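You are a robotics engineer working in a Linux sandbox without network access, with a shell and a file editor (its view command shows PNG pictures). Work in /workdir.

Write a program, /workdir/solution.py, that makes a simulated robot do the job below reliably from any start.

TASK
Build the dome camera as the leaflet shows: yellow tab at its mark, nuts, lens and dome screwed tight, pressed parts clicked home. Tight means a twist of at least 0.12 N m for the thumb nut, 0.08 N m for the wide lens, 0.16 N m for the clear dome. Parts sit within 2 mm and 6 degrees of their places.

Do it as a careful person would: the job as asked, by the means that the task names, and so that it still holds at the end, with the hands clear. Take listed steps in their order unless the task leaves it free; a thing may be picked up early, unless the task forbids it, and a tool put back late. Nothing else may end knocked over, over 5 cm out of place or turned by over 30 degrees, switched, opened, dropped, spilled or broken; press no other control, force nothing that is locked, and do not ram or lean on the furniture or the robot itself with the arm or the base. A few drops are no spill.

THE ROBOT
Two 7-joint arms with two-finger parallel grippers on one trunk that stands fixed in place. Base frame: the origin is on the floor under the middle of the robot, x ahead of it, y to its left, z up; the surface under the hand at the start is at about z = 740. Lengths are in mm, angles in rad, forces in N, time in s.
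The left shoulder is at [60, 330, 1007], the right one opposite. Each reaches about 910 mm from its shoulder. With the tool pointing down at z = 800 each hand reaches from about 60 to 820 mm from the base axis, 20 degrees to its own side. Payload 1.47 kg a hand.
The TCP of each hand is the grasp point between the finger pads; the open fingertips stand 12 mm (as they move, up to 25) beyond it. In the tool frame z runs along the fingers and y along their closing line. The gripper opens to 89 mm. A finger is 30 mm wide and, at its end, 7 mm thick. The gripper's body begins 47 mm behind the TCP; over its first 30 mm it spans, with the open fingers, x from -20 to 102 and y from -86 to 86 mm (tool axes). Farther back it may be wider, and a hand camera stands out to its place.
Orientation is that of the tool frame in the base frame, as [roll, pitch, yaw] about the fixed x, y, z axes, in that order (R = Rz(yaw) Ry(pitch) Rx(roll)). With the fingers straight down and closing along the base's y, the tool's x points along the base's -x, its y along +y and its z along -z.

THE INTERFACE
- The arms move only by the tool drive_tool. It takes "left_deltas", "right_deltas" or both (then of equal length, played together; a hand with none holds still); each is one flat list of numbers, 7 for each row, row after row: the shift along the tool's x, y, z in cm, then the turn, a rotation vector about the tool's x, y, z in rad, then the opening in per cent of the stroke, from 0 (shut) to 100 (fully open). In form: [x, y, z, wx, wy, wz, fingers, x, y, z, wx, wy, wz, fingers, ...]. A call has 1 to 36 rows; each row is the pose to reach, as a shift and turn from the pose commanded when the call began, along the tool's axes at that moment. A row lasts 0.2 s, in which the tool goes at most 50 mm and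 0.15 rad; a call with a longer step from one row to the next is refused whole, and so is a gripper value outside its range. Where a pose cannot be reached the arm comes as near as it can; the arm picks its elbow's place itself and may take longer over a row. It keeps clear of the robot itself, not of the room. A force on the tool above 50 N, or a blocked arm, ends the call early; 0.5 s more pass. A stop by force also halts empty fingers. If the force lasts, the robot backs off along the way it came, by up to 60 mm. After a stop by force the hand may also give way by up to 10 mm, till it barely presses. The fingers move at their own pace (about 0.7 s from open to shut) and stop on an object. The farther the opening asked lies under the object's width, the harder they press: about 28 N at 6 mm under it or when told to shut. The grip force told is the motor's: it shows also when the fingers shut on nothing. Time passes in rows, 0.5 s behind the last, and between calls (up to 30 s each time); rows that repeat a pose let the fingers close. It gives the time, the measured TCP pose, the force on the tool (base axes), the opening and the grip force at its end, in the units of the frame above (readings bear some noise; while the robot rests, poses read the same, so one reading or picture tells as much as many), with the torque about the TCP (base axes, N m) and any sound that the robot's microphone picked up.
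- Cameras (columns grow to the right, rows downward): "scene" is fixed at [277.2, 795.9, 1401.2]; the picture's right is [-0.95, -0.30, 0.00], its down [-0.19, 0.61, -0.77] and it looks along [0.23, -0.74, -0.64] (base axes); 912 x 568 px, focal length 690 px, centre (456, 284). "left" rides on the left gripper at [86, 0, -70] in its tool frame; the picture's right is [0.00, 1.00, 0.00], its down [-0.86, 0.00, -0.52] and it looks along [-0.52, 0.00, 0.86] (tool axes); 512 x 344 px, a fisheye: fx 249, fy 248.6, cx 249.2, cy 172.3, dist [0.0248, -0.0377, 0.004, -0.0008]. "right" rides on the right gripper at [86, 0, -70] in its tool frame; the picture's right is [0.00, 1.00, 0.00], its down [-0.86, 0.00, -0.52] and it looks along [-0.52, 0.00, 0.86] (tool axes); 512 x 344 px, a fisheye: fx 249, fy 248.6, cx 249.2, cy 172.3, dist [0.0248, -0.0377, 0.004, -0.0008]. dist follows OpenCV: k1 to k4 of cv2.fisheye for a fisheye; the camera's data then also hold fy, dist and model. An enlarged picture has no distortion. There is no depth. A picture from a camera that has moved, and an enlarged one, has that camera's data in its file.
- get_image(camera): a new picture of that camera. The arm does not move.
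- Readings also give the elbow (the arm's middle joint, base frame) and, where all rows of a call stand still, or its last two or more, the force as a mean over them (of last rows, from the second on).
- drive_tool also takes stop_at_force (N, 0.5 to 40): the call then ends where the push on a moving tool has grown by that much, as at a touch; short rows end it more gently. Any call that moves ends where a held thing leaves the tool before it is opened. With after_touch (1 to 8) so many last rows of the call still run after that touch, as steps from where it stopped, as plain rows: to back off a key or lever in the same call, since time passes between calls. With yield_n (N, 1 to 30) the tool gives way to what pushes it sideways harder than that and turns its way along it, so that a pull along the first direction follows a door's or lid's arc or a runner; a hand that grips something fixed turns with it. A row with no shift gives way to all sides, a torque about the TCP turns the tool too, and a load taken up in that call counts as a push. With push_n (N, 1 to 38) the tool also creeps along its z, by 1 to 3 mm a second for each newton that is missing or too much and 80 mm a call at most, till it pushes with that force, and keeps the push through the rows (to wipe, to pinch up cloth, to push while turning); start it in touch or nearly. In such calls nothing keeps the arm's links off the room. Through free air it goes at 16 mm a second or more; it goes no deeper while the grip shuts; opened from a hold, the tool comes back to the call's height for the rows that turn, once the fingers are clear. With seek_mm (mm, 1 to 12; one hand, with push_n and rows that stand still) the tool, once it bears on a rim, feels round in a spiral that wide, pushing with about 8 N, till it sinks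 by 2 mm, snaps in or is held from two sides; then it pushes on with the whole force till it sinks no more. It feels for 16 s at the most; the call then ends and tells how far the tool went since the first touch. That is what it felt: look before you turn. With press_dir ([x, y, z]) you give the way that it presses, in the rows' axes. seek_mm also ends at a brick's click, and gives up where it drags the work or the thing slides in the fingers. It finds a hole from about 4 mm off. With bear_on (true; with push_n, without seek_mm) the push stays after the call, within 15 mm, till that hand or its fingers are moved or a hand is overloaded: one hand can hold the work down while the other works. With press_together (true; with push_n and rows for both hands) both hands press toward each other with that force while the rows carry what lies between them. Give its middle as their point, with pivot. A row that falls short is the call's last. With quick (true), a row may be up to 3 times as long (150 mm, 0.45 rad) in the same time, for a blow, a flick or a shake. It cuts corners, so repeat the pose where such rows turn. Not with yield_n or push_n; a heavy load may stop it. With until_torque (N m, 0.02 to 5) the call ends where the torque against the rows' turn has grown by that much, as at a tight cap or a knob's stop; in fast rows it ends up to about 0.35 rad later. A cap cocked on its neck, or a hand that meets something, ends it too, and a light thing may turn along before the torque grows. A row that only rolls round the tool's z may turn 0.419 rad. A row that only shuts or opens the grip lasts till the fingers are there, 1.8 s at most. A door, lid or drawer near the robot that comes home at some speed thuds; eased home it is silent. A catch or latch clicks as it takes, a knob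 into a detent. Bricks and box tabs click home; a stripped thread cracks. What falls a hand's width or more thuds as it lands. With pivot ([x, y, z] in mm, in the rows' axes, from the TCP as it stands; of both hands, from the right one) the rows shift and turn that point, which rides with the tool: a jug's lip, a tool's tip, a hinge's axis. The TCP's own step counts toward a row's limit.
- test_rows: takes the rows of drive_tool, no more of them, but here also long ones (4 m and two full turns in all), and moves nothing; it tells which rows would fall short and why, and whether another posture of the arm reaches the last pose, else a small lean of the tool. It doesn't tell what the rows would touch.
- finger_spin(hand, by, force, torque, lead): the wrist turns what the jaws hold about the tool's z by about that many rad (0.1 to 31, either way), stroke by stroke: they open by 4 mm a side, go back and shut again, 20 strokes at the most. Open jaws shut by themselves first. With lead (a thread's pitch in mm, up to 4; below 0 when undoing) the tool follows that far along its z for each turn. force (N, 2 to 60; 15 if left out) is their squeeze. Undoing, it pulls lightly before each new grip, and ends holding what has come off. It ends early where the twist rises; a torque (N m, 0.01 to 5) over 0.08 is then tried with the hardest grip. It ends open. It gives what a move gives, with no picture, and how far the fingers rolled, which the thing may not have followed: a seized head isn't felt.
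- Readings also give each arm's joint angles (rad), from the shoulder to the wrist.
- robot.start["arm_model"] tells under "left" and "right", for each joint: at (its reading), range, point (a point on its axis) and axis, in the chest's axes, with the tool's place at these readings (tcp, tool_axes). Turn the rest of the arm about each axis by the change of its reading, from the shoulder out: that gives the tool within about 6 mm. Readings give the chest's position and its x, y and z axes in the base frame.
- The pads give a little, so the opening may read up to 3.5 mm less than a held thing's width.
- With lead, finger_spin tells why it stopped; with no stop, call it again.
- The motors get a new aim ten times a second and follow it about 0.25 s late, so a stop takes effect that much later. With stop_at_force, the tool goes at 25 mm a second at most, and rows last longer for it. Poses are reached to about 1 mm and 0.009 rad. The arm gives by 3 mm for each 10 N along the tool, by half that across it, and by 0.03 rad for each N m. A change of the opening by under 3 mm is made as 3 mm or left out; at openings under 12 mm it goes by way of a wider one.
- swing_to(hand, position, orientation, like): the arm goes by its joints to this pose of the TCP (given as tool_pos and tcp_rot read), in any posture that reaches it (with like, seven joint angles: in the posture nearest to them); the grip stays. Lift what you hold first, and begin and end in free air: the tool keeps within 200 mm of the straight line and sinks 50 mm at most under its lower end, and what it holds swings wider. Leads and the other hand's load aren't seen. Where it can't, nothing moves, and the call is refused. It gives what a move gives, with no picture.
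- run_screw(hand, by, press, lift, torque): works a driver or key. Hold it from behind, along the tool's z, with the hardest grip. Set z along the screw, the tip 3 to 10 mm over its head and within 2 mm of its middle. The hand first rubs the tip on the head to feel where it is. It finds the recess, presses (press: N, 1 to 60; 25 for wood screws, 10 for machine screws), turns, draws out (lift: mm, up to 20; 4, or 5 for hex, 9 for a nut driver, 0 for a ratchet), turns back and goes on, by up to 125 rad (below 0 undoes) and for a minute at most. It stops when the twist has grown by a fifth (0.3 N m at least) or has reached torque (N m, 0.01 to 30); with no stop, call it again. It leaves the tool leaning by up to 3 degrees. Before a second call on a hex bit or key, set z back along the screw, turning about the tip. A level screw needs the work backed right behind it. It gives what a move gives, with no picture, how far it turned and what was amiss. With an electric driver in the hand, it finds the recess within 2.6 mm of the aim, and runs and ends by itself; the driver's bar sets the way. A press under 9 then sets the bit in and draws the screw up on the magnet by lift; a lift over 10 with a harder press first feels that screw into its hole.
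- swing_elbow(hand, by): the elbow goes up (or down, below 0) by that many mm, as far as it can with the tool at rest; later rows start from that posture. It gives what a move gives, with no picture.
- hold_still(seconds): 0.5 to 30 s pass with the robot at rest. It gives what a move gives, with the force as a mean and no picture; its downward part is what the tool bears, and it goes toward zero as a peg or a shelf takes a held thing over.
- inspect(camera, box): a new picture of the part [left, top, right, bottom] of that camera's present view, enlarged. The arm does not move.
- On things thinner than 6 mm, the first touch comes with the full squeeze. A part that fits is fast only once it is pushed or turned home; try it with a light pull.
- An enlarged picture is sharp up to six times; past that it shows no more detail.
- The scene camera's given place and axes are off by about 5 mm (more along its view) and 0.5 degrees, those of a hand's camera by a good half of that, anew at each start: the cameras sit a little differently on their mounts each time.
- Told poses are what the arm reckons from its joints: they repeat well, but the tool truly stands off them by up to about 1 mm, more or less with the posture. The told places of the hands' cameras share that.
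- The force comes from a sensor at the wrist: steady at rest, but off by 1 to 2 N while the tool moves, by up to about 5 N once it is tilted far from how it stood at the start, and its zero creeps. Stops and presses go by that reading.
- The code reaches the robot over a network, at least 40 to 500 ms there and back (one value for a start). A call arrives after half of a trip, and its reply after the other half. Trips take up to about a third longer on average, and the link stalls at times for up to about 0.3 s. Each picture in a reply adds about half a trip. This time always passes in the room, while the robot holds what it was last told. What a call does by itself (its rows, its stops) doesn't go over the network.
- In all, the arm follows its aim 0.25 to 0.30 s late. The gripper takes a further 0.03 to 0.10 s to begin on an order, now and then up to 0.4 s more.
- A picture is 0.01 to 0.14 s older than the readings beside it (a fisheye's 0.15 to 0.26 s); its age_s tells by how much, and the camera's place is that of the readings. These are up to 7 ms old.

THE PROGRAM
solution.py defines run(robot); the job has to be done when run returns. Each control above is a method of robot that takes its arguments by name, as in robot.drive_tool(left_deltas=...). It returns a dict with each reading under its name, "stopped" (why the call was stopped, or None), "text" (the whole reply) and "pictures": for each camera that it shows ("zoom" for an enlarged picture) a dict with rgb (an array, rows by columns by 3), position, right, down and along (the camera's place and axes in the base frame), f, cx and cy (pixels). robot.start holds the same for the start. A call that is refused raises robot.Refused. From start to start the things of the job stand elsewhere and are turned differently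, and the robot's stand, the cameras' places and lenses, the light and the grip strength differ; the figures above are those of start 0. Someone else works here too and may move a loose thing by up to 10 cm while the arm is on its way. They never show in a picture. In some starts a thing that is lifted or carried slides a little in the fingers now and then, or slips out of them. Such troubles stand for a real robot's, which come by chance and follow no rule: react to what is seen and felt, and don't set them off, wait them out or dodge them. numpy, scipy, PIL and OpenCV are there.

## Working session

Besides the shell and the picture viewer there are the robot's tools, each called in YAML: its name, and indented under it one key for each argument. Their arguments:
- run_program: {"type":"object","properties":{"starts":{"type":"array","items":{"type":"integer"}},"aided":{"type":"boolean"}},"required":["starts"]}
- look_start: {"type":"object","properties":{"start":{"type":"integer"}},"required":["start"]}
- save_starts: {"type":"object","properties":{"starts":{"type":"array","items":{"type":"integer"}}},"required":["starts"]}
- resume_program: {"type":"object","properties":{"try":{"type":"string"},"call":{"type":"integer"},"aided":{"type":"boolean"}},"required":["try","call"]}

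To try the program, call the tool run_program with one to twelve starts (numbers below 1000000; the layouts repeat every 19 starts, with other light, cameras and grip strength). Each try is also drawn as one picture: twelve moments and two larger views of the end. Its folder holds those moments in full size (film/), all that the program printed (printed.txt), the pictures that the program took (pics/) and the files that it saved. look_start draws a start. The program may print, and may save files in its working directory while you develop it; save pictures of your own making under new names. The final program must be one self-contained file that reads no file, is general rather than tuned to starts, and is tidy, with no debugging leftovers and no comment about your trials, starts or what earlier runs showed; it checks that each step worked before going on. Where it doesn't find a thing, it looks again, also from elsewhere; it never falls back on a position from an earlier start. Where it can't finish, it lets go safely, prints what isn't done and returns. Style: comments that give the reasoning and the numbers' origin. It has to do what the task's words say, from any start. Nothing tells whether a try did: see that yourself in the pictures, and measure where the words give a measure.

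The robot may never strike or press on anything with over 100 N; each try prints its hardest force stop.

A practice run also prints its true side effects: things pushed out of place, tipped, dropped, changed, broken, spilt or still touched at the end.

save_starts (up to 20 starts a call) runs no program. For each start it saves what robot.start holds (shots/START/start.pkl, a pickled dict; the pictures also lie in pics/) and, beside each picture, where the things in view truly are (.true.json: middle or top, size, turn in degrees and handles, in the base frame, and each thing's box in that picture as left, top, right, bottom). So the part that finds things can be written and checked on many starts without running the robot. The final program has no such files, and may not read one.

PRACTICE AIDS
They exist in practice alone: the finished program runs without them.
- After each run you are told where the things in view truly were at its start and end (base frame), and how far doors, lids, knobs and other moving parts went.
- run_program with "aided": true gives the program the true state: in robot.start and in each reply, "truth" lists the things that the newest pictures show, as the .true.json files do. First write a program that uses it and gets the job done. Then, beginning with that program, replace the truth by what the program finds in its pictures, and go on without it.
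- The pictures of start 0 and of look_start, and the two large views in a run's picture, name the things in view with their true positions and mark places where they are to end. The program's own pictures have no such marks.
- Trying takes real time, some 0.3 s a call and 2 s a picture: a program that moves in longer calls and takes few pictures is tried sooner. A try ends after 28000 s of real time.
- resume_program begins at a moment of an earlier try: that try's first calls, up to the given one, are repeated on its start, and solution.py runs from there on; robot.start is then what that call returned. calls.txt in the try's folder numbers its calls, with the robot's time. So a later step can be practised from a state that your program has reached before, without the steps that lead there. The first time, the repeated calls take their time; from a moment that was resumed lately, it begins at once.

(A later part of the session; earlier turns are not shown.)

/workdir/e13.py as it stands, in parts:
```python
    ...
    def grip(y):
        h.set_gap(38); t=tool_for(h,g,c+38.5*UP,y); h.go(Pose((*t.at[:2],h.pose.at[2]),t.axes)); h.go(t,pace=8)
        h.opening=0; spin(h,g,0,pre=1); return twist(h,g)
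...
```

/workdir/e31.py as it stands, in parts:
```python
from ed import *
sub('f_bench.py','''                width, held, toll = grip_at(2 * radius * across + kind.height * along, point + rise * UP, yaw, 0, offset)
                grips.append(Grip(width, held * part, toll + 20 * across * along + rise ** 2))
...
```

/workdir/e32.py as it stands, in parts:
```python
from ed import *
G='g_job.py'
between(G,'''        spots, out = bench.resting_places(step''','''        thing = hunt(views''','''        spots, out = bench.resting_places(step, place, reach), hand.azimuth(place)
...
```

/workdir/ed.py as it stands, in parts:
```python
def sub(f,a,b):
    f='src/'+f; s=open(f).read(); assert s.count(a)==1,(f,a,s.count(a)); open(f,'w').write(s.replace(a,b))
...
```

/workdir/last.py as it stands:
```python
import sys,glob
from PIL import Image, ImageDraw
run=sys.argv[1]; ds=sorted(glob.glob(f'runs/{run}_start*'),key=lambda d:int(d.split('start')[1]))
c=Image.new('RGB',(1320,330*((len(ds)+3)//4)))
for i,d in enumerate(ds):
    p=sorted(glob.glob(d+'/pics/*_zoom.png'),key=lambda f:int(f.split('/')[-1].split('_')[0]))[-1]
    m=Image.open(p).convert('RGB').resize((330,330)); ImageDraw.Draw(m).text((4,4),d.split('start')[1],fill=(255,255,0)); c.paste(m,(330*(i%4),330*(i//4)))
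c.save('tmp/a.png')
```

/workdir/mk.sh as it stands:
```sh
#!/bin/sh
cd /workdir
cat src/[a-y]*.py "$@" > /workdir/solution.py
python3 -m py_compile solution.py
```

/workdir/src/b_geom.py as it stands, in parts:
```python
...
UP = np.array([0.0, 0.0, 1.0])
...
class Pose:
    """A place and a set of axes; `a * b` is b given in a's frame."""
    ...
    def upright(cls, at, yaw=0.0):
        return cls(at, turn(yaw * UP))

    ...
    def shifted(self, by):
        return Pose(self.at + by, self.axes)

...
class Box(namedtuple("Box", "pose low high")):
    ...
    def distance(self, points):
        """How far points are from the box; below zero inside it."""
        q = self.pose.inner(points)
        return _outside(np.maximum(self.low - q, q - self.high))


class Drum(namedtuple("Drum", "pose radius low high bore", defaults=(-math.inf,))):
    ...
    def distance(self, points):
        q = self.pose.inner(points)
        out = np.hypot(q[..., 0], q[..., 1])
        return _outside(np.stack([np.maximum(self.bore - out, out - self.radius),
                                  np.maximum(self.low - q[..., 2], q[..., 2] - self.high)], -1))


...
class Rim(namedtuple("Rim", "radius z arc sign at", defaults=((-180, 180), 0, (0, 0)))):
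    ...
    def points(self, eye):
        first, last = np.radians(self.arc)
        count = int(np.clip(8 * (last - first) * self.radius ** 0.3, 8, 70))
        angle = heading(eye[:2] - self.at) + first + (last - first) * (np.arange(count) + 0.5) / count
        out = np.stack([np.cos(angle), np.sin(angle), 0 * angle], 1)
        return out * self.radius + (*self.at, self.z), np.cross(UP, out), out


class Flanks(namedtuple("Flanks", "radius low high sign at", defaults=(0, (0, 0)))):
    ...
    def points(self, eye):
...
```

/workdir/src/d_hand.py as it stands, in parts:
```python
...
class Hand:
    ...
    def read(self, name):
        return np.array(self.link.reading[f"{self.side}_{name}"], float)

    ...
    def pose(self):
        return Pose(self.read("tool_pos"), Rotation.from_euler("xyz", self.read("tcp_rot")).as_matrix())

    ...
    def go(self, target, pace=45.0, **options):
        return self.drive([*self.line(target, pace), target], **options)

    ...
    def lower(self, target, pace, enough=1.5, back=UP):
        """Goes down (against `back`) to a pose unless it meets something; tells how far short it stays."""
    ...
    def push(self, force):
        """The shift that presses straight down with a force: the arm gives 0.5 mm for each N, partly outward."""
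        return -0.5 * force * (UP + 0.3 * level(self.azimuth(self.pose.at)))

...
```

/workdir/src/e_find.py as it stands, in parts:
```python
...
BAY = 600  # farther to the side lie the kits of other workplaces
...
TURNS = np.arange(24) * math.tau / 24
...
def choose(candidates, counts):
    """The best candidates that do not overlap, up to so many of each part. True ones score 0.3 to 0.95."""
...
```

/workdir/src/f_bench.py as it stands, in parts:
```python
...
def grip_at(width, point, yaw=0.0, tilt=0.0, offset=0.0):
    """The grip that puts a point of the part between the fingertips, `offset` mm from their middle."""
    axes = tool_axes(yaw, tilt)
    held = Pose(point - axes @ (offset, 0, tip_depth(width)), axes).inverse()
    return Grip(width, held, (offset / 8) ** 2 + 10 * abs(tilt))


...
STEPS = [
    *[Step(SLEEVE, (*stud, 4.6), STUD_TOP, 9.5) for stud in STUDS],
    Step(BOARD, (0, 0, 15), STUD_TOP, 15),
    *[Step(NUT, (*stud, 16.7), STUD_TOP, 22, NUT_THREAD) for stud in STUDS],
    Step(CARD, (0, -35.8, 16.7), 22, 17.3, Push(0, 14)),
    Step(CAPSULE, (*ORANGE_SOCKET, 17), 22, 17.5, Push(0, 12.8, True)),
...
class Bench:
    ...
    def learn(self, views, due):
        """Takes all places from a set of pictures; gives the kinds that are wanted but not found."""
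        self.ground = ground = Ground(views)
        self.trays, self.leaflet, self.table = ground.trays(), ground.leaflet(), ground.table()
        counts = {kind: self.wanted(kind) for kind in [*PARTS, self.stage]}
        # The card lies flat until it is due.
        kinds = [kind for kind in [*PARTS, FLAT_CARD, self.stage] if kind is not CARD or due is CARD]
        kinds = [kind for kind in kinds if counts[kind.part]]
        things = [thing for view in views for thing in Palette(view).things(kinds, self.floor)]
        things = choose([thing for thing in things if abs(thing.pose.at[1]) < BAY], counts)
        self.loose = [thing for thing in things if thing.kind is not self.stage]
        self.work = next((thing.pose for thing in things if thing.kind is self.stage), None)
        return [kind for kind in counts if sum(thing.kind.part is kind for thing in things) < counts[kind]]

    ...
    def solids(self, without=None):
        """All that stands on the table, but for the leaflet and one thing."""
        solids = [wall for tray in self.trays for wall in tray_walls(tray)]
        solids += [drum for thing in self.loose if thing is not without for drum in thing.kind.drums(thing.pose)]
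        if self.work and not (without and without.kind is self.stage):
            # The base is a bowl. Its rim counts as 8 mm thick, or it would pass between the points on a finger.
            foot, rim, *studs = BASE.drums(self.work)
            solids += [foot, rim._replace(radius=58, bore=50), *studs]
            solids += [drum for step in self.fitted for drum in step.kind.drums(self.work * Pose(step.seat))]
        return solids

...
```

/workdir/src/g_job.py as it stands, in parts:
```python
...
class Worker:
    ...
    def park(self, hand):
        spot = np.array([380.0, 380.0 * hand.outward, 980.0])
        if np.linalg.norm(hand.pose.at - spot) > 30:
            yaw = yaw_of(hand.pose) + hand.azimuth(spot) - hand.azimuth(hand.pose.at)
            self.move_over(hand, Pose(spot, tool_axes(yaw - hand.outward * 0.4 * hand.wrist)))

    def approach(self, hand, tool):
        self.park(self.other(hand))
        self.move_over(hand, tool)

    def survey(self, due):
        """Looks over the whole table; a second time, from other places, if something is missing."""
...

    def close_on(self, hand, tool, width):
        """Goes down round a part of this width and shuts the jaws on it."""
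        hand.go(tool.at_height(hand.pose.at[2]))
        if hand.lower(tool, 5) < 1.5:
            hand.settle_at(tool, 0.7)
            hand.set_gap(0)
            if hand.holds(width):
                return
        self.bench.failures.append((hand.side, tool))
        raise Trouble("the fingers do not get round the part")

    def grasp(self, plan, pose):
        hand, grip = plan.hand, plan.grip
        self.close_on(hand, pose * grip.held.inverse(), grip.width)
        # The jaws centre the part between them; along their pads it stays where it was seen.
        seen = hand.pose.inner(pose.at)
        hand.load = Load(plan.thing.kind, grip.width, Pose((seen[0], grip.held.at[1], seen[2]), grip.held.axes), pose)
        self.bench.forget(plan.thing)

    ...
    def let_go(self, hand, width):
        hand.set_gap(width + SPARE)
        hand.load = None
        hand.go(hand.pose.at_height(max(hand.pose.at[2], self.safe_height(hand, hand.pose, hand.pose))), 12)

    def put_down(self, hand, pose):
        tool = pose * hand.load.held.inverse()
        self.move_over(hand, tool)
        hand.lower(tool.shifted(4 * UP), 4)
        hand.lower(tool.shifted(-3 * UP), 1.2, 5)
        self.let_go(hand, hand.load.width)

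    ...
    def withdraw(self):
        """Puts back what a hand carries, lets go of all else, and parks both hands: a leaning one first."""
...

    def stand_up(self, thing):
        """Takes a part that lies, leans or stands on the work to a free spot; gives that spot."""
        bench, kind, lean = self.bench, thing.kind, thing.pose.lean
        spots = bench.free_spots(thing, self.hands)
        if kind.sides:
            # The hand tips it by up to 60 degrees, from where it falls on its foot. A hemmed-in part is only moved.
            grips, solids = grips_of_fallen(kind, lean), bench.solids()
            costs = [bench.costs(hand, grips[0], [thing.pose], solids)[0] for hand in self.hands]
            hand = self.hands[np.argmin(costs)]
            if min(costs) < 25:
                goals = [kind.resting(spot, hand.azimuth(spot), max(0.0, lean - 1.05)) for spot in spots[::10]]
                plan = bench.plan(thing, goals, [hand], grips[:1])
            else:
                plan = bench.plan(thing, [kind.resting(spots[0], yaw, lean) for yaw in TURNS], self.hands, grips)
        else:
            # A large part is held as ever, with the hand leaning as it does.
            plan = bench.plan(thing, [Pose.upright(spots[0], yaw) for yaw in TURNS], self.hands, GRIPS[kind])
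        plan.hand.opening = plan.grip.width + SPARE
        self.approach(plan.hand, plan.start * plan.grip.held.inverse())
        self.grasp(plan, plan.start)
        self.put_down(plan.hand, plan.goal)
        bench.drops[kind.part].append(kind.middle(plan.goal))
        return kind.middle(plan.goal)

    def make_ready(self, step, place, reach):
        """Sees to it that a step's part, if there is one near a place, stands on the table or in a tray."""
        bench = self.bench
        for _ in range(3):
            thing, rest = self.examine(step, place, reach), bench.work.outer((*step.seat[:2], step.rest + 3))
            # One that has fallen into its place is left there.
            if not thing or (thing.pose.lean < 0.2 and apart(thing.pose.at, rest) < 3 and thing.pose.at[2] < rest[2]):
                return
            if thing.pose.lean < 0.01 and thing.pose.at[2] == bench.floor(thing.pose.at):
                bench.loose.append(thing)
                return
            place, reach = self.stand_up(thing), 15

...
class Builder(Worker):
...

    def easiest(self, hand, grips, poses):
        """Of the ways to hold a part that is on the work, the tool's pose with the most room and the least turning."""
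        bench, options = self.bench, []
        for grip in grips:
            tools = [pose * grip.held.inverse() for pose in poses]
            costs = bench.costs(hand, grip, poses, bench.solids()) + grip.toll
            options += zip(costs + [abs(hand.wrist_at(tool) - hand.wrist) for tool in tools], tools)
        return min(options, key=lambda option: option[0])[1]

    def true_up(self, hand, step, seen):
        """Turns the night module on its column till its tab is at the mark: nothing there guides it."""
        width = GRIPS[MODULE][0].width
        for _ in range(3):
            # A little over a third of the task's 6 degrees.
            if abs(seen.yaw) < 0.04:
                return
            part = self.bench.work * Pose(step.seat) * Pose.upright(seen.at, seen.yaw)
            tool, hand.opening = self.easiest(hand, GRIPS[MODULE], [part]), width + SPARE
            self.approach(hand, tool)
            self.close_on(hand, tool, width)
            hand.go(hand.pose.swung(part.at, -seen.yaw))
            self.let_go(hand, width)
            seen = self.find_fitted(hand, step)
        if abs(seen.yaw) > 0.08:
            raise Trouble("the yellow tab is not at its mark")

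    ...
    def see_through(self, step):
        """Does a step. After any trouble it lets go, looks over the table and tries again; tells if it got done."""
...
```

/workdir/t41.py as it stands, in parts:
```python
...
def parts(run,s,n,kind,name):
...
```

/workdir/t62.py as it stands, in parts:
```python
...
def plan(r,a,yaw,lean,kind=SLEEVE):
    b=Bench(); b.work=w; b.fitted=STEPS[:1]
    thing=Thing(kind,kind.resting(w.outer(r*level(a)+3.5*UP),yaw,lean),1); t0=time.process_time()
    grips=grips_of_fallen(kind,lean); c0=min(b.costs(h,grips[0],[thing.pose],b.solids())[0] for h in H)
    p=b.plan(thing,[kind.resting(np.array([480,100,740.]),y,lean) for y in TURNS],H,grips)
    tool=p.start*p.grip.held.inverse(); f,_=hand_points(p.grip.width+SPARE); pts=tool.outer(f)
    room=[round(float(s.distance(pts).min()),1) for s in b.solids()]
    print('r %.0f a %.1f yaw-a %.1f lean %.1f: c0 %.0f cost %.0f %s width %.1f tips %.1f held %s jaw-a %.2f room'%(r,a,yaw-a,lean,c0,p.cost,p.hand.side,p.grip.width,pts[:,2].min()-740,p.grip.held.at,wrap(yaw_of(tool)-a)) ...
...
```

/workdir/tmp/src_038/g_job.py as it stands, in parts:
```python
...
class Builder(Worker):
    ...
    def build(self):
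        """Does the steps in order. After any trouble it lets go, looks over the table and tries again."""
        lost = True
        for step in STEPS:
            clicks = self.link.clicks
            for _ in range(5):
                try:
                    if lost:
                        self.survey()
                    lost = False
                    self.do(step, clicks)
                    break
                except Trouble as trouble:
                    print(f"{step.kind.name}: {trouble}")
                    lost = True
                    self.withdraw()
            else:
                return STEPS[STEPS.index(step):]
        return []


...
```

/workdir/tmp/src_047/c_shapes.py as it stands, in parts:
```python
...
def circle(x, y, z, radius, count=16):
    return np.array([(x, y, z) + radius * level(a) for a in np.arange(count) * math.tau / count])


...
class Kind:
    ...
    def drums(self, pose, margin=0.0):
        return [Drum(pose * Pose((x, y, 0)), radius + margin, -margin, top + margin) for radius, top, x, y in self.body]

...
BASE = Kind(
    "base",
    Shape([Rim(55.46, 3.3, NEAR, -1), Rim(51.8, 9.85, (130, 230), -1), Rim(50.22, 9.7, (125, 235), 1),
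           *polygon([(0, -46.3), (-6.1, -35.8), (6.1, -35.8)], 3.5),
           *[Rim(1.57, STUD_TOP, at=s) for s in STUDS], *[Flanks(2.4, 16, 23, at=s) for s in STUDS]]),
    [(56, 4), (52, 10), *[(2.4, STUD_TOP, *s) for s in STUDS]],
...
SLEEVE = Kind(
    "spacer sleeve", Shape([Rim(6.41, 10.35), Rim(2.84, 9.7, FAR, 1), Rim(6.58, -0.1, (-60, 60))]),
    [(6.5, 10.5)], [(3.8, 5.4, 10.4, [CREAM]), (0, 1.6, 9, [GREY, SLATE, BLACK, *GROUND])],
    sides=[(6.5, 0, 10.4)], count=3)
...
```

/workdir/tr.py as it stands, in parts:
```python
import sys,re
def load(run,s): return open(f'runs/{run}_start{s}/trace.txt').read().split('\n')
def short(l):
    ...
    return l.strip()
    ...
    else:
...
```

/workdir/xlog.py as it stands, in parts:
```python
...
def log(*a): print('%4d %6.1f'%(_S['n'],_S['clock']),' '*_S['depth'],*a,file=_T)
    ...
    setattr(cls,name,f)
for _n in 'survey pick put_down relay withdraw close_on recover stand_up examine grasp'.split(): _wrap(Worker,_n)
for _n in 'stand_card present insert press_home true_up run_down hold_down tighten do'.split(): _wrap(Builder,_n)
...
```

View /workdir/tmp/a.png

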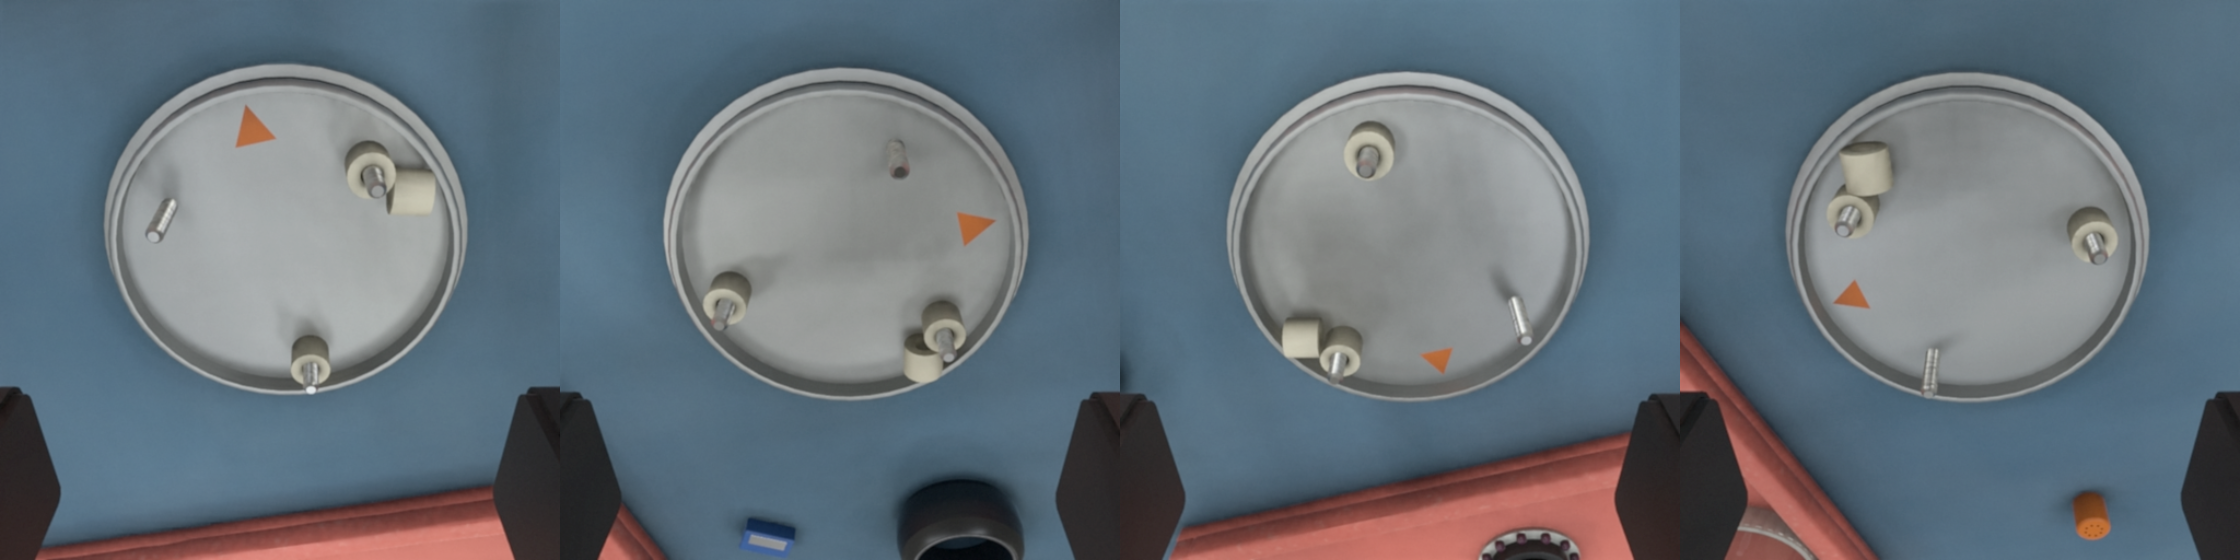

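```bash
cd /workdir && cat > e33.py <<'EOF'
from ed import *
import re
G='g_job.py'
s=open('src/'+G).read()
i=s.index('    def easiest('); j=s.index('    def true_up(')
easiest=s[i:j]; open('src/'+G,'w').write(s[:i]+s[j:])
easiest=easiest.replace('''"""Of the ways to hold a part that is on the work, the tool's pose with the most room and the least turning."""''','''"""Of the ways to hold a part at some poses, the tool's pose with the most room and the least turning."""''')
sub(G,'''    def close_on(self''',easiest+'''    def close_on(self''')
sub(G,'''    def stand_up(self, thing):
        """Takes a part that lies, leans or stands on the work to a free spot; gives that spot."""''','''    def rake(self, hand, thing):
        """Sets the shut fingertips on a wedged part and draws it toward the most room; gives that place."""
        middle = thing.kind.middle(thing.pose)
        ends = circle(*middle, 10)
        end = ends[sum(np.exp(-solid.distance(ends) / 4) for solid in self.bench.solids()).argmin()]
        top = self.easiest(hand, [grip_at(0, thing.kind.radius * UP)], [Pose.upright(middle, yaw) for yaw in TURNS])
        hand.opening = 0
        self.approach(hand, top)
        if hand.lower(top.shifted(5 * UP), 5) < 1.5:
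            hand.lower(top.shifted(-3 * UP), 1.2, 8)
            hand.go(hand.pose.shifted(hand.push(4)))
            # A part that rolls goes half as far as the fingers.
            hand.go(hand.pose.shifted(2 * (end - middle)), 3, stop_at_force=12)
        self.let_go(hand, 0)
        return end

    def stand_up(self, thing):
        """Takes a part that lies, leans or stands on the work to a free spot; gives where it is then."""''')
sub(G,'''        self.grasp(plan, plan.start)
        self.put_down(plan.hand, plan.goal)
''','''        try:
            self.grasp(plan, plan.start)
        except Trouble:
            if not kind.sides:
                raise
            self.let_go(plan.hand, plan.grip.width)
            return self.rake(plan.hand, thing)
        self.put_down(plan.hand, plan.goal)
''')
sub(G,'''        for _ in range(3):
            thing, rest =''','''        for _ in range(5):
            thing, rest =''')
EOF
python3 e33.py; awk 'length>120{print FILENAME": "FNR}' src/*.py
sed -i "s/recover stand_up examine grasp'/recover stand_up examine grasp rake'/" xlog.py
cat > e22.py <<'EOF'
def run(robot):
    import pickle
    st=pickle.load(open(sorted(__import__('glob').glob('/workdir/shots/*/start.pkl'))[0],'rb'))
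    for k in ('arm_model','chest position'): robot.start.setdefault(k,st[k])
    robot.start.setdefault('pictures',{})
    for k in ('left','right'): robot.start['pictures'].setdefault(k,st['pictures'][k])
    b=Builder(robot); b.bench.fitted=STEPS[:2]; b.bench.finished=STEPS[:2]
    try:
        for h in b.hands: b.park(h)
        b.survey(SLEEVE); b.make_ready(STEPS[2],b.bench.work.at,56)
        log('RESULT',b.see_through(STEPS[2])); b.withdraw()
    except Exception as e: log(traceback.format_exc()); print('CRASH',repr(e))
    log('END real %.0f cpu %.0f'%(time.time()-_S['t0'],time.process_time()))
EOF
./mk.sh xlog.py e22.py; grep -n "DROP" -A6 runs/048_start1/trace.txt | cut -c1-150; sed -n 110,122p runs/048_start1/calls.txt | cut -c1-100; ls shots
```

```text
162: 123  242.0  DROP spacer sleeve [559.01 -29.65 739.98]
163- 123  242.0  WITHDRAW
164- 124  243.0   . R 1 [540.  -40.6 826.8] y-2.60 l1.10 w0.27 s0.27 g29.7/0 [ 0.2  0.2 -0.6]   
165- 125  245.1   . R 8 [478.7 -77.3 862.7] y-2.60 l1.10 w0.22 s0.22 g29.7/0 [ 0.4  0.5 -0.1]   
166- 126  249.4   . R 17 [ 379.  -380.2  981.7] y3.07 l0.00 w-0.33 s-0.25 g29.7/0 [-0.2  0.  -0.1]   
167- 127  250.8   . SWING right [-0.7  -0.58  0.46  2.47  0.26  1.22 -0.33] -> [-0.15 -0.52 -0.    2.48 -0.    1.18 -0.08] want [-0.16 -0.52 -0.    2.
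168- 127  250.8  SURVEY spacer sleeve
110 212.0 s inspect
111 216.4 s drive_tool
112 221.6 s drive_tool
113 223.2 s drive_tool
114 223.2 s inspect
115 224.3 s drive_tool
116 227.7 s drive_tool
117 228.9 s drive_tool
118 230.1 s drive_tool
119 233.9 s drive_tool
120 236.3 s drive_tool
121 239.2 s drive_tool
122 240.6 s drive_tool
0
1
10
11
12
13
14
15
16
17
18
2
3
4
5
6
7
8
9
```

resume_program:
  try: "runs/048_start1"
  call: 127
  aided: true

```text
start 1: the program ran to its end; ended at 882 s after 288 calls; force stops 0; side effects: none; picture: runs/049_start1/film.png
truly, at the start (base frame, mm): camera base middle [586.0, -43.0, 752.0], turned -1.0 degrees; spacer sleeve middle [709.0, 426.0, 745.0], turned 154.0 degrees; spacer sleeve middle [670.0, -84.0, 745.0], turned -105.0 degrees; spacer sleeve middle [580.0, 199.0, 753.0], turned 70.0 degrees; round board middle [667.0, 303.0, 763.0], turned 63.0 degrees; drying capsule middle [715.0, -36.0, 747.0], turned -45.0 degrees; light seal middle [411.0, -247.0, 745.0], turned -98.0 degrees; dome liner middle [449.0, -50.0, 752.0], turned 105.0 degrees; thumb nut middle [623.0, 153.0, 754.0], turned -1.0 degrees; thumb nut middle [548.0, 185.0, 754.0], turned -90.0 degrees; thumb nut middle [651.0, 202.0, 754.0], turned -73.0 degrees; microphone middle [488.0, 428.0, 747.0], turned 12.0 degrees; radio card middle [462.0, 33.0, 743.0], turned 54.0 degrees; night module middle [718.0, 152.0, 758.0], turned 25.0 degrees; infrared ring middle [597.0, -200.0, 755.0], turned -120.0 degrees; wide lens middle [492.0, -225.0, 754.0], turned 106.0 degrees
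truly, at the end (base frame, mm): camera base middle [593.0, -30.0, 752.0], turned 3.0 degrees; spacer sleeve middle [591.0, 9.0, 749.0], turned 116.0 degrees; spacer sleeve middle [624.0, -51.0, 749.0], turned -80.0 degrees; spacer sleeve middle [564.0, -56.0, 749.0], turned 64.0 degrees; round board middle [667.0, 303.0, 763.0], turned 63.0 degrees; drying capsule middle [715.0, -36.0, 747.0], turned -45.0 degrees; light seal middle [411.0, -247.0, 745.0], turned -98.0 degrees; dome liner middle [449.0, -50.0, 752.0], turned 105.0 degrees; thumb nut middle [623.0, 153.0, 754.0], turned -1.0 degrees; thumb nut middle [548.0, 185.0, 754.0], turned -90.0 degrees; thumb nut middle [651.0, 202.0, 754.0], turned -73.0 degrees; microphone middle [488.0, 428.0, 747.0], turned 12.0 degrees; radio card middle [462.0, 33.0, 743.0], turned 54.0 degrees; night module middle [718.0, 152.0, 758.0], turned 25.0 degrees; infrared ring middle [597.0, -200.0, 755.0], turned -120.0 degrees; wide lens middle [492.0, -225.0, 754.0], turned 106.0 degrees
spacer sleeve: the left hand does not reach its place
```

```bash
cd /workdir; grep -n "HUNT\|GRASP\|TROUBLE\|RAKE\|RESULT\|LEARN" runs/049_start1/trace.txt | cut -c1-200; python3 tr.py 049 1 "RAKE" 22 | cut -c1-170; grep -n -B14 "TROUBLE.*reach" runs/049_start1/trace.txt | cut -c1-220
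```

```text
41:  55  332.6   LEARN 12 missing [] work (array([584.59, -42.65, 740.93]), -0.01) leaflet [(np.float64(807.0), -0.07)] trays 2
70:  73  399.7   HUNT spacer sleeve  [64, 66, 71, 73] levels [740, 743, 744, 749, 754] at [545.76 -57.18 750.01] axis [ 0.96 -0.29  0.04] lean 88 sup 0.55 true-fit [ 0.24  0.18 -0.01] tilt 90 cpu 47
74:  74  432.4   GRASP Plan(117.8 right spacer sleeve[541. -56. 750.] y-0.29 held[ 4.51 -2.6  20.61] lean1.53 -> (array([494.93, -88.64, 746.49]), -0.26)) [540.73 -55.68 749.8 ] y-16.6
81:  77  437.6     TROUBLE close_on the fingers do not get round the part
84:  79  440.2   RAKE right spacer sleeve[541. -56. 750.]
106:  99  474.8   HUNT spacer sleeve  [90, 92, 97, 99] levels [740, 743] at [547.53 -56.18 750.19] axis [ 0.97 -0.24  0.08] lean 86 sup 0.52 true-fit [ 0.47  0.18 -0.19] tilt 90 cpu 5
111: 101  489.8   GRASP Plan(115.2 right spacer sleeve[542. -55. 750.] y-0.24 held[-4.5   2.6  20.79] lean1.49 -> (array([494.94, -88.65, 746.48]), -0.26)) [542.45 -54.94 749.79] y-13.7
118: 104  495.1     TROUBLE close_on the fingers do not get round the part
121: 106  497.7   RAKE right spacer sleeve[542. -55. 750.]
146: 127  531.4   HUNT spacer sleeve  [118, 120, 125, 127] levels [743] at [554.68 -40.82 749.81] axis [-0.98  0.22  0.  ] lean 90 sup 0.56 true-fit [ 0.32 -0.18  0.19] tilt 90 cpu 4
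151: 129  546.8   GRASP Plan(55.1 left spacer sleeve[560. -42. 750.] y2.92 held[-8.38  4.54 20.39] lean1.57 -> (array([505.07,  -1.36, 746.5 ]), 2.88)) [559.81 -41.97 749.81] y167.4
158: 132  551.5     TROUBLE close_on the fingers do not get round the part
161: 134  553.9   RAKE left spacer sleeve[560. -42. 750.]
188: 157  597.3   HUNT spacer sleeve  [145, 150, 152, 157] levels [743] at [567.17 -34.75 750.04] axis [ 0.97 -0.25  0.05] lean 87 sup 0.51 true-fit [ 0.83 -0.25 -0.04] tilt 90 cpu 4
193: 159  611.8   GRASP Plan(23.9 left spacer sleeve[562. -33. 750.] y-0.25 held[ 0.    5.24 20.52] lean1.52 -> (array([494.93,   1.36, 746.49]), -0.26)) [562.08 -33.46 749.8 ] y-14.2
223: 182  649.1   HUNT spacer sleeve  [173, 175, 180, 182] levels [740] at [500.5    0.07 746.55] axis [ 0.97 -0.26  0.01] lean 90 sup 0.62 true-fit [-0.5  -0.07 -0.55] tilt 90 cpu 4
227: 183  658.5   GRASP Plan(110.9 left spacer sleeve[495.   1. 746.] y-0.26 held[-16.2    0.    20.39] lean1.56 -> (array([437.93,  51.53, 743.19]), -0.63)) [495.42   1.41 746.5 ] y-14.8
257: 200  696.3     TROUBLE pick the left hand does not reach its place
292: 244  765.4   LEARN 12 missing [] work (array([592.19, -30.07, 741.2 ]), 0.06) leaflet [(np.float64(807.0), -0.07)] trays 2
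321: 261  832.1    HUNT spacer sleeve  [254, 256, 258, 261] levels [740] at [437.02  51.99 745.25] axis [0. 0. 1.] lean 0 sup 0.80 true-fit [-0.02  0.01 -0.25] tilt 180 cpu 4
331: 267  848.5    GRASP Plan(6.4 right spacer sleeve[437.  52. 740.] y2.83 held[12.    0.   27.34] lean0.00 -> (array([623.34, -50.41, 749.23]), 2.42)) [437.    51.15 739.79] y162.4
361: 284  873.4  RESULT True
62 383.9 . SWING right [0.92 0.62 -0.52 1.64 0.35 0.98 2.09] -> [0.52 0.56 -0.02 1.64 0.01 0.94 2.29] want [0.5 0.57 -0. 1.65 -0.01 0.91 2.3] [0.6 -0.9 0.3]
63 385.1 . R 2 [584.7 -42.1 831.2] y1.34 l0.01 w2.30 s-0.01 g88.3/0 [-0.1 0. 0.1]
65 388.8 . R 15 [584.8 -42.6 831.5] y2.85 l0.00 w0.90 s0.10 g88.3/0 [-0.3 0.5 -0.3]
67 392.7 . R 16 [584.6 -42.6 830.6] y-1.84 l0.00 w-0.56 s0.24 g88.3/0 [0. 0.4 -0.1]
68 393.7 . R 2 [584.6 -42.9 842.9] y-1.85 l0.00 w-0.56 s0.23 g88.3/0 [-0.4 0.2 -0.4]
69 395.1 . SWING right [0.06 0.63 0.55 1.63 -0.38 0.99 -0.56] -> [0.48 0.56 0.02 1.64 -0.01 0.95 -0.79] want [0.5 0.57 0. 1.65 0. 0.92 -0.8] [-0.1 -0.4 -0.3]
70 396.0 . R 2 [584.6 -42.5 830.6] y-1.85 l0.00 w-0.78 s0.01 g88.3/0 [-0.2 0.1 0.]
72 399.7 . R 15 [585.2 -42.4 831.4] y-0.35 l0.00 w-2.15 s0.14 g88.3/0 [-0.2 0.5 -0.1]
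73 399.7 HUNT spacer sleeve [64, 66, 71, 73] levels [740, 743, 744, 749, 754] at [545.76 -57.18 750.01] axis [0.96 -0.29 0.04] lean 88 sup 0.55 true-fit [0.24 0.18 -0.01]
73 399.7 = examine spacer sleeve[541. -56. 750.]
73 399.7 STAND_UP spacer sleeve[541. -56. 750.]
74 432.4 . R 8 [545.3 -57.3 827.9] y-0.81 l0.00 w-1.72 s0.10 g24.4/0 [-0.2 0.5 0.]
74 432.4 GRASP Plan(117.8 right spacer sleeve[541. -56. 750.] y-0.29 held[4.51 -2.6 20.61] lean1.53 -> ([494.93, -88.64, 746.49]), -0.26)) [540.73 -55.68 749.8] y-16.6
74 432.4 CLOSE_ON right [545.72 -57.17 770.41] y133.4 16.508
75 433.4 . R 2 [546.4 -56.9 827.3] y-0.82 l0.00 w-1.72 s0.10 g24.4/0 [-0.1 0.8 -0.1]
75 433.4 LOWER [545.72 -57.17 770.41] y133.4 5
76 436.6 . R 13 [545.1 -57.9 773.7] y-0.82 l0.01 w-1.71 s0.11 g24.8/0 [-0.6 -0.4 0.1] stop_=4 STOP row 13: force
77 437.6 . R 2 [545.9 -57.6 773.8] y-0.82 l0.01 w-1.71 s0.11 g24.4/0 [-0.4 0.2 -0.2] stop_=6 STOP row 2: force
77 437.6 = lower 3.392
77 437.6 TROUBLE close_on the fingers do not get round the part
78 438.4 . R 1 [545.7 -57.9 773.6] y-0.82 l0.01 w-1.71 s0.11 g24.4/0 [-0.4 0.2 -0.2]
79 440.2 . R 6 [545.4 -57.5 827.4] y-0.82 l0.01 w-1.72 s0.09 g24.4/0 [-0.3 0.6 -0.2]
79 440.2 RAKE right spacer sleeve[541. -56. 750.]
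--
243- 191  675.1    . L 7 [430.   58.  827.1] y2.51 l1.06 w0.64 s0.64 g21.2/0 [-0.4 -0.4 -0.5]   
244- 191  675.1  = stand_up [440.    50.   747.76]
245- 191  675.1  DO spacer sleeve@[ 29.55 -23.1    4.6 ] 0
246- 191  675.1   RELAY Plan(643.2 left spacer sleeve[812.  50. 740.] y0.00 held[ 9.41  0.   29.22] lean0.35 -> (array([560.,  50., 740.]), 0.26))
247- 191  675.1    PICK Plan(643.2 left spacer sleeve[812.  50. 740.] y0.00 held[ 9.41  0.   29.22] lean0.35 -> (array([560.,  50., 740.]), 0.26))
248- 192  677.4     . L 2 [429.9  58.1 861.1] y2.51 l1.06 w0.58 s0.58 g21.2/0 [-0.2 -0.5 -0.6]   
249- 193  679.5     . SWING left [ 1.58  0.64 -1.02  2.83 -0.25 -1.18  0.58] -> [ 0.5   0.36  0.14  2.85  0.03 -1.12 -0.06] want [ 0.64  0.53 -0.    2.8   0.   -1.24 -0.01] [ 0.2 -0.2  0.2]  
250- 194  680.4     . L 2 [429.7  58.5 826.3] y2.51 l1.06 w-0.08 s-0.08 g21.2/0 [-0.4 -0.5 -0.3]   
251- 195  687.0     . L 26 [687.   57.6 827.5] y0.61 l0.35 w-1.52 s0.60 g21.2/0 [-0.2 -0.5 -0.2]   
252- 196  689.4     . L 9 [687.8  58.7 827.5] y-0.00 l0.35 w-2.07 s0.67 g21.2/0 [-0.1 -0.4 -0.2]   
253- 197  692.2     . L 7 [808.3  52.3 826.3] y0.00 l0.35 w-2.62 s0.16 g21.2/0 [-0.1 -0.3 -0.3]   
254- 198  693.6     . L 5 [808.3  51.8 826.5] y0.00 l0.35 w-2.62 s0.16 g21.2/0 [-0.2 -0.4 -0.2]   left hand out of reach, approached as far as the arm can: row 2 (row 2: the arm is stretched; short by 5.0 mm and 0.0 rad)
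255- 199  695.4     . L 5 [808.2  52.4 827.5] y0.00 l0.35 w-2.63 s0.15 g21.2/0 [ 0.  -0.4 -0.3]   
256- 200  696.3     . L 5 [808.3  52.4 827.5] y0.00 l0.35 w-2.63 s0.16 g21.2/0 [-0.1 -0.5 -0.2]   left hand out of reach, approached as far as the arm can: row 2 (row 2: the arm is stretched; short by 5.0 mm and 0.0 rad)
257: 200  696.3     TROUBLE pick the left hand does not reach its place
```

```bash
cd /workdir && sed -n '85,93p;122,130p;152,170p' runs/049_start1/trace.txt | cut -c1-150
```

```text
  80  445.6    . R 23 [546.  -57.6 827.3] y2.57 l0.00 w0.98 s-0.11 g0.0/23 [-0.2  0.1  0. ]   
  81  447.4    . R 6 [545.9 -56.7 826.5] y2.36 l0.00 w1.17 s-0.12 g0.0/23 [-0.2  0.5  0. ]   
  81  447.4    LOWER [545.76 -57.18 786.17] y-45.0 5
  82  450.0     . R 10 [545.8 -56.7 789. ] y2.36 l0.00 w1.16 s-0.14 g0.0/22 [0.1 0.3 0.4] stop_=4 STOP row 10: force 
  83  451.0     . R 2 [546.  -56.6 788.9] y2.36 l0.01 w1.15 s-0.14 g0.0/23 [-0.4  1.   4.4] stop_=6  
  83  451.0    = lower 2.727
  84  452.4    . R 1 [545.8 -56.7 788.8] y2.36 l0.01 w1.16 s-0.14 g8.1/0 [-0.5  0.1 -0.2]   
  85  453.9    . R 5 [545.1 -57.1 824.6] y2.36 l0.00 w1.17 s-0.12 g8.1/0 [-0.3  0.3 -0.2]   
  85  453.9   = rake [549.59 -47.94 750.01]
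 107  500.7    . R 10 [547.  -56.2 827.1] y1.58 l0.00 w1.89 s-0.19 g0.0/23 [ 0.1  0.1 -0.1]   
 108  501.7    . R 2 [546.9 -56.3 834.9] y1.58 l0.00 w1.89 s-0.19 g0.0/23 [-0.4  0.6  0. ]   
 109  503.0    . SWING right [ 0.93  0.49 -0.47  1.83  0.28  0.88  1.89] -> [ 0.52  0.45 -0.01  1.84  0.01  0.86  2.07] want [ 0.51  0.46 -0.    1.84 
 110  504.0    . R 2 [547.1 -56.  827.1] y1.58 l0.00 w2.07 s-0.01 g0.0/23 [-0.2  0.9 -0.1]   
 110  504.0    LOWER [547.53 -56.18 786.34] y-90.0 5
 111  506.6     . R 10 [547.5 -56.9 786. ] y1.58 l0.00 w2.07 s-0.00 g0.0/23 [-0.3  0.3 -0.2] stop_=4  
 111  506.6    = lower -0.344
 111  506.6    LOWER [547.53 -56.18 778.34] y-90.0 1.200 8
 112  508.8     . R 8 [548.  -56.2 780.1] y1.57 l0.01 w2.08 s-0.00 g0.0/22 [-1.   0.1  2.7] stop_=4  
 129  546.8    CLOSE_ON left [562.14 -32.73 770.2 ] y47.4 15.593
 130  547.8     . L 2 [561.9 -32.9 827.3] y-2.31 l0.00 w1.54 s0.09 g23.2/0 [ 0.2 -0.2 -0.2]   
 130  547.8     LOWER [562.14 -32.73 770.2 ] y47.4 5
 131  550.4      . L 13 [562.7 -33.4 789.7] y-2.31 l0.00 w1.54 s0.09 g23.2/0 [0.  0.2 0.7] stop_=4 STOP row 10: force 
 132  551.5      . L 5 [562.7 -33.3 789.7] y-2.31 l0.00 w1.54 s0.09 g23.2/0 [-0.3  0.5  1.5] stop_=6 STOP row 3: force 
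 132  551.5     = lower 19.502
 132  551.5     TROUBLE close_on the fingers do not get round the part
 133  552.3   . L 1 [562.6 -32.  789.8] y-2.31 l0.00 w1.54 s0.09 g23.2/0 [-0.2 -0.5  0.7]   
 134  553.9   . L 5 [562.4 -32.5 826.1] y-2.31 l0.00 w1.53 s0.08 g23.2/0 [ 0.  -0.3 -0.1]   
 134  553.9   RAKE left spacer sleeve[560. -42. 750.]
 135  556.7    . L 10 [554.7 -40.9 828.2] y3.14 l0.01 w0.79 s0.15 g0.0/21 [ 0.   0.  -0.1]   
 135  556.7    LOWER [554.68 -40.82 785.97] y-0.0 5
 136  559.3     . L 10 [554.8 -41.1 785.3] y3.14 l0.00 w0.80 s0.16 g0.0/21 [-0.1 -0.1  0.1] stop_=4  
 136  559.3    = lower -0.670
 136  559.3    LOWER [554.68 -40.82 777.97] y-0.0 1.200 8
 137  562.3     . L 8 [554.8 -40.7 780.3] y-3.14 l0.00 w0.81 s0.16 g0.0/22 [0.  0.  0.7] stop_=4 STOP row 8: force 
 137  562.3    = lower 2.330
 138  563.3    . L 2 [554.9 -40.8 780.2] y-3.14 l0.00 w0.81 s0.16 g0.0/22 [-1.1  0.9  3.5]   
 139  565.5    . L 8 [568.6 -27.1 779.9] y-3.14 l0.00 w0.77 s0.16 g0.0/20 [-1.5  0.1  3.9] stop_=12  
```

```bash
cd /workdir && cat > e34.py <<'EOF'
from ed import *
G='g_job.py'
sub(G,'''        for _ in range(5):
            thing, rest =''','''        for _ in range(6):
            thing, rest =''')
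sub('f_bench.py','''        things = choose([thing for thing in things if abs(thing.pose.at[1]) < BAY], counts)
''','''        # The leaflet's print and its corners can pass for parts.
        things = [thing for thing in things if all(slab.distance(thing.pose.at) > 15 for slab in self.leaflet)]
        things = choose([thing for thing in things if abs(thing.pose.at[1]) < BAY], counts)
''')
sub('f_bench.py','''            # The base is a bowl. Its rim counts as 8 mm thick, or it would pass between the points on a finger.
            foot, rim, *studs = BASE.drums(self.work)
            solids += [foot, rim._replace(radius=58, bore=50), *studs]
''','''            # The base is a bowl. Its rim and studs count as thicker, or they would pass between a finger's points.
            foot, rim, *studs = BASE.drums(self.work)
            solids += [foot, rim._replace(radius=58, bore=50), *(stud._replace(radius=4.5) for stud in studs)]
''')
EOF
python3 e34.py; awk 'length>120{print FILENAME": "FNR}' src/*.py; timeout 400 python3 mock.py 20 22 2>&1 | cut -c1-300
python3 - <<'EOF'
# how near do true parts come to the leaflet slab?
from lib import *
maps=pickle.load(open('tmp/maps.pkl','rb'))
print([round(min([Box(Pose(*p),l,h).distance(Pose(*q).at) for p,l,h in m['leaf'] for q in m['poses']] or [-1])) for m in maps.values()])
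EOF
grep -h "LEARN" runs/04[67]_start*/trace.txt | grep -o "leaflet \[.*\]" | sort | uniq -c | awk '{print $3,$4}' | tr '\n' ' ' | sed 's/np.float64//g' | cut -c1-900; python3 last.py 047 | cut -c1-170
```

```text
The dome camera is built.
20 t 1603 calls 747 pics 151 cpu 44 wr 0 Lslee:2 Lslee:6 Rslee:6 Lboar:0 Lboar:0 Lnut:1 Lboar:1 Lnut:13 Lboar:0 Lnut:1 Lcard:1 Lcard:0 Lcard:22 Rcaps:3 Rcaps:9 Lmicr:10 Lmodu:15 Rring:0 Rlens:0 Rseal:89 Rhous:0 Lline:1 Rdome:0
   reach []
The dome camera is built.
22 t 1582 calls 734 pics 150 cpu 43 wr 0 Lslee:2 Rslee:6 Rslee:8 Lboar:0 Lboar:0 Lnut:1 Lboar:1 Lnut:13 Lboar:0 Lnut:1 Lcard:0 Lcard:0 Lcard:22 Lcaps:8 Lmicr:10 Lmodu:0 Rring:0 Rlens:0 Lseal:89 Rhous:0 Rline:1 Rdome:0
   reach []
[90, 40, 101, 84, 104, -1, 99, 91, 80, 75, 40, 74]
[((639.0), -0.0)] [((639.0), 0.0)] [((640.0), -0.0)] [((640.0), 0.0)] [((665.0), 0.16)] [((702.0), -0.01)] [((703.0), -0.01)] [((704.0), -0.01)] [((722.0), 0.07)] [((723.0), 0.04)] [((724.0), 0.22)] [((724.0), 0.23)] [((733.0), -0.09)] [((733.0), -0.1)] [((734.0), -0.1)] [((746.0), -0.07)] [((746.0), -0.16)] [((760.0), 0.19)] [((760.0), 0.2)] [((761.0), 0.19)] [((782.0), -0.09)] [((783.0), -0.09)] [((800.0), 0.01)] [((801.0), 0.01)] [((808.0), -0.06)] [((810.0), 0.14)] [((811.0), 0.15)] [((818.0), -0.09)] [((837.0), 0.01)] [((859.0), -0.03)] [((892.0), -0.12)] []  
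```

```bash
cd /workdir && cat last.py; cat tw.py | head -30; cp -r src tmp/src_050; ./mk.sh xlog.py
```

```text
import sys,glob
from PIL import Image, ImageDraw
run=sys.argv[1]; ds=sorted(glob.glob(f'runs/{run}_start*'),key=lambda d:int(d.split('start')[1]))
c=Image.new('RGB',(1320,330*((len(ds)+3)//4)))
for i,d in enumerate(ds):
    p=sorted(glob.glob(d+'/pics/*_zoom.png'),key=lambda f:int(f.split('/')[-1].split('_')[0]))[-1]
    m=Image.open(p).convert('RGB').resize((330,330)); ImageDraw.Draw(m).text((4,4),d.split('start')[1],fill=(255,255,0)); c.paste(m,(330*(i%4),330*(i//4)))
c.save('tmp/a.png')
import sys,re,glob
run=sys.argv[1]; pat=sys.argv[2] if len(sys.argv)>2 else ''
for d in sorted(glob.glob(f'runs/{run}_start*')):
    L=open(d+'/trace.txt').read().split('\n'); cur=None
    for l in L:
        if 'TIGHTEN' in l: cur=[d[-2:],l.split()[0],' '.join(l.split()[3:6])[:22]]; z=None; opened=False
        elif cur is not None:
            m=re.search(r' g([\d.]+)/(\d+)',l)
            if m and (' . '+cur[2][0].upper()) in l: opened=int(m[2])<3
            m=re.search(r'twist (-?[\d.]+)',l)
            if m:
                if opened: z=float(m[1]); cur.append('|')
                else: cur.append('%d'%round(1000*(float(m[1])-z)))
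            if '= tighten' in l or 'TROUBLE' in l:
                if re.search(pat,cur[2]): print(' '.join(cur),'T' if 'TROUBLE' in l else '')
                cur=None
```

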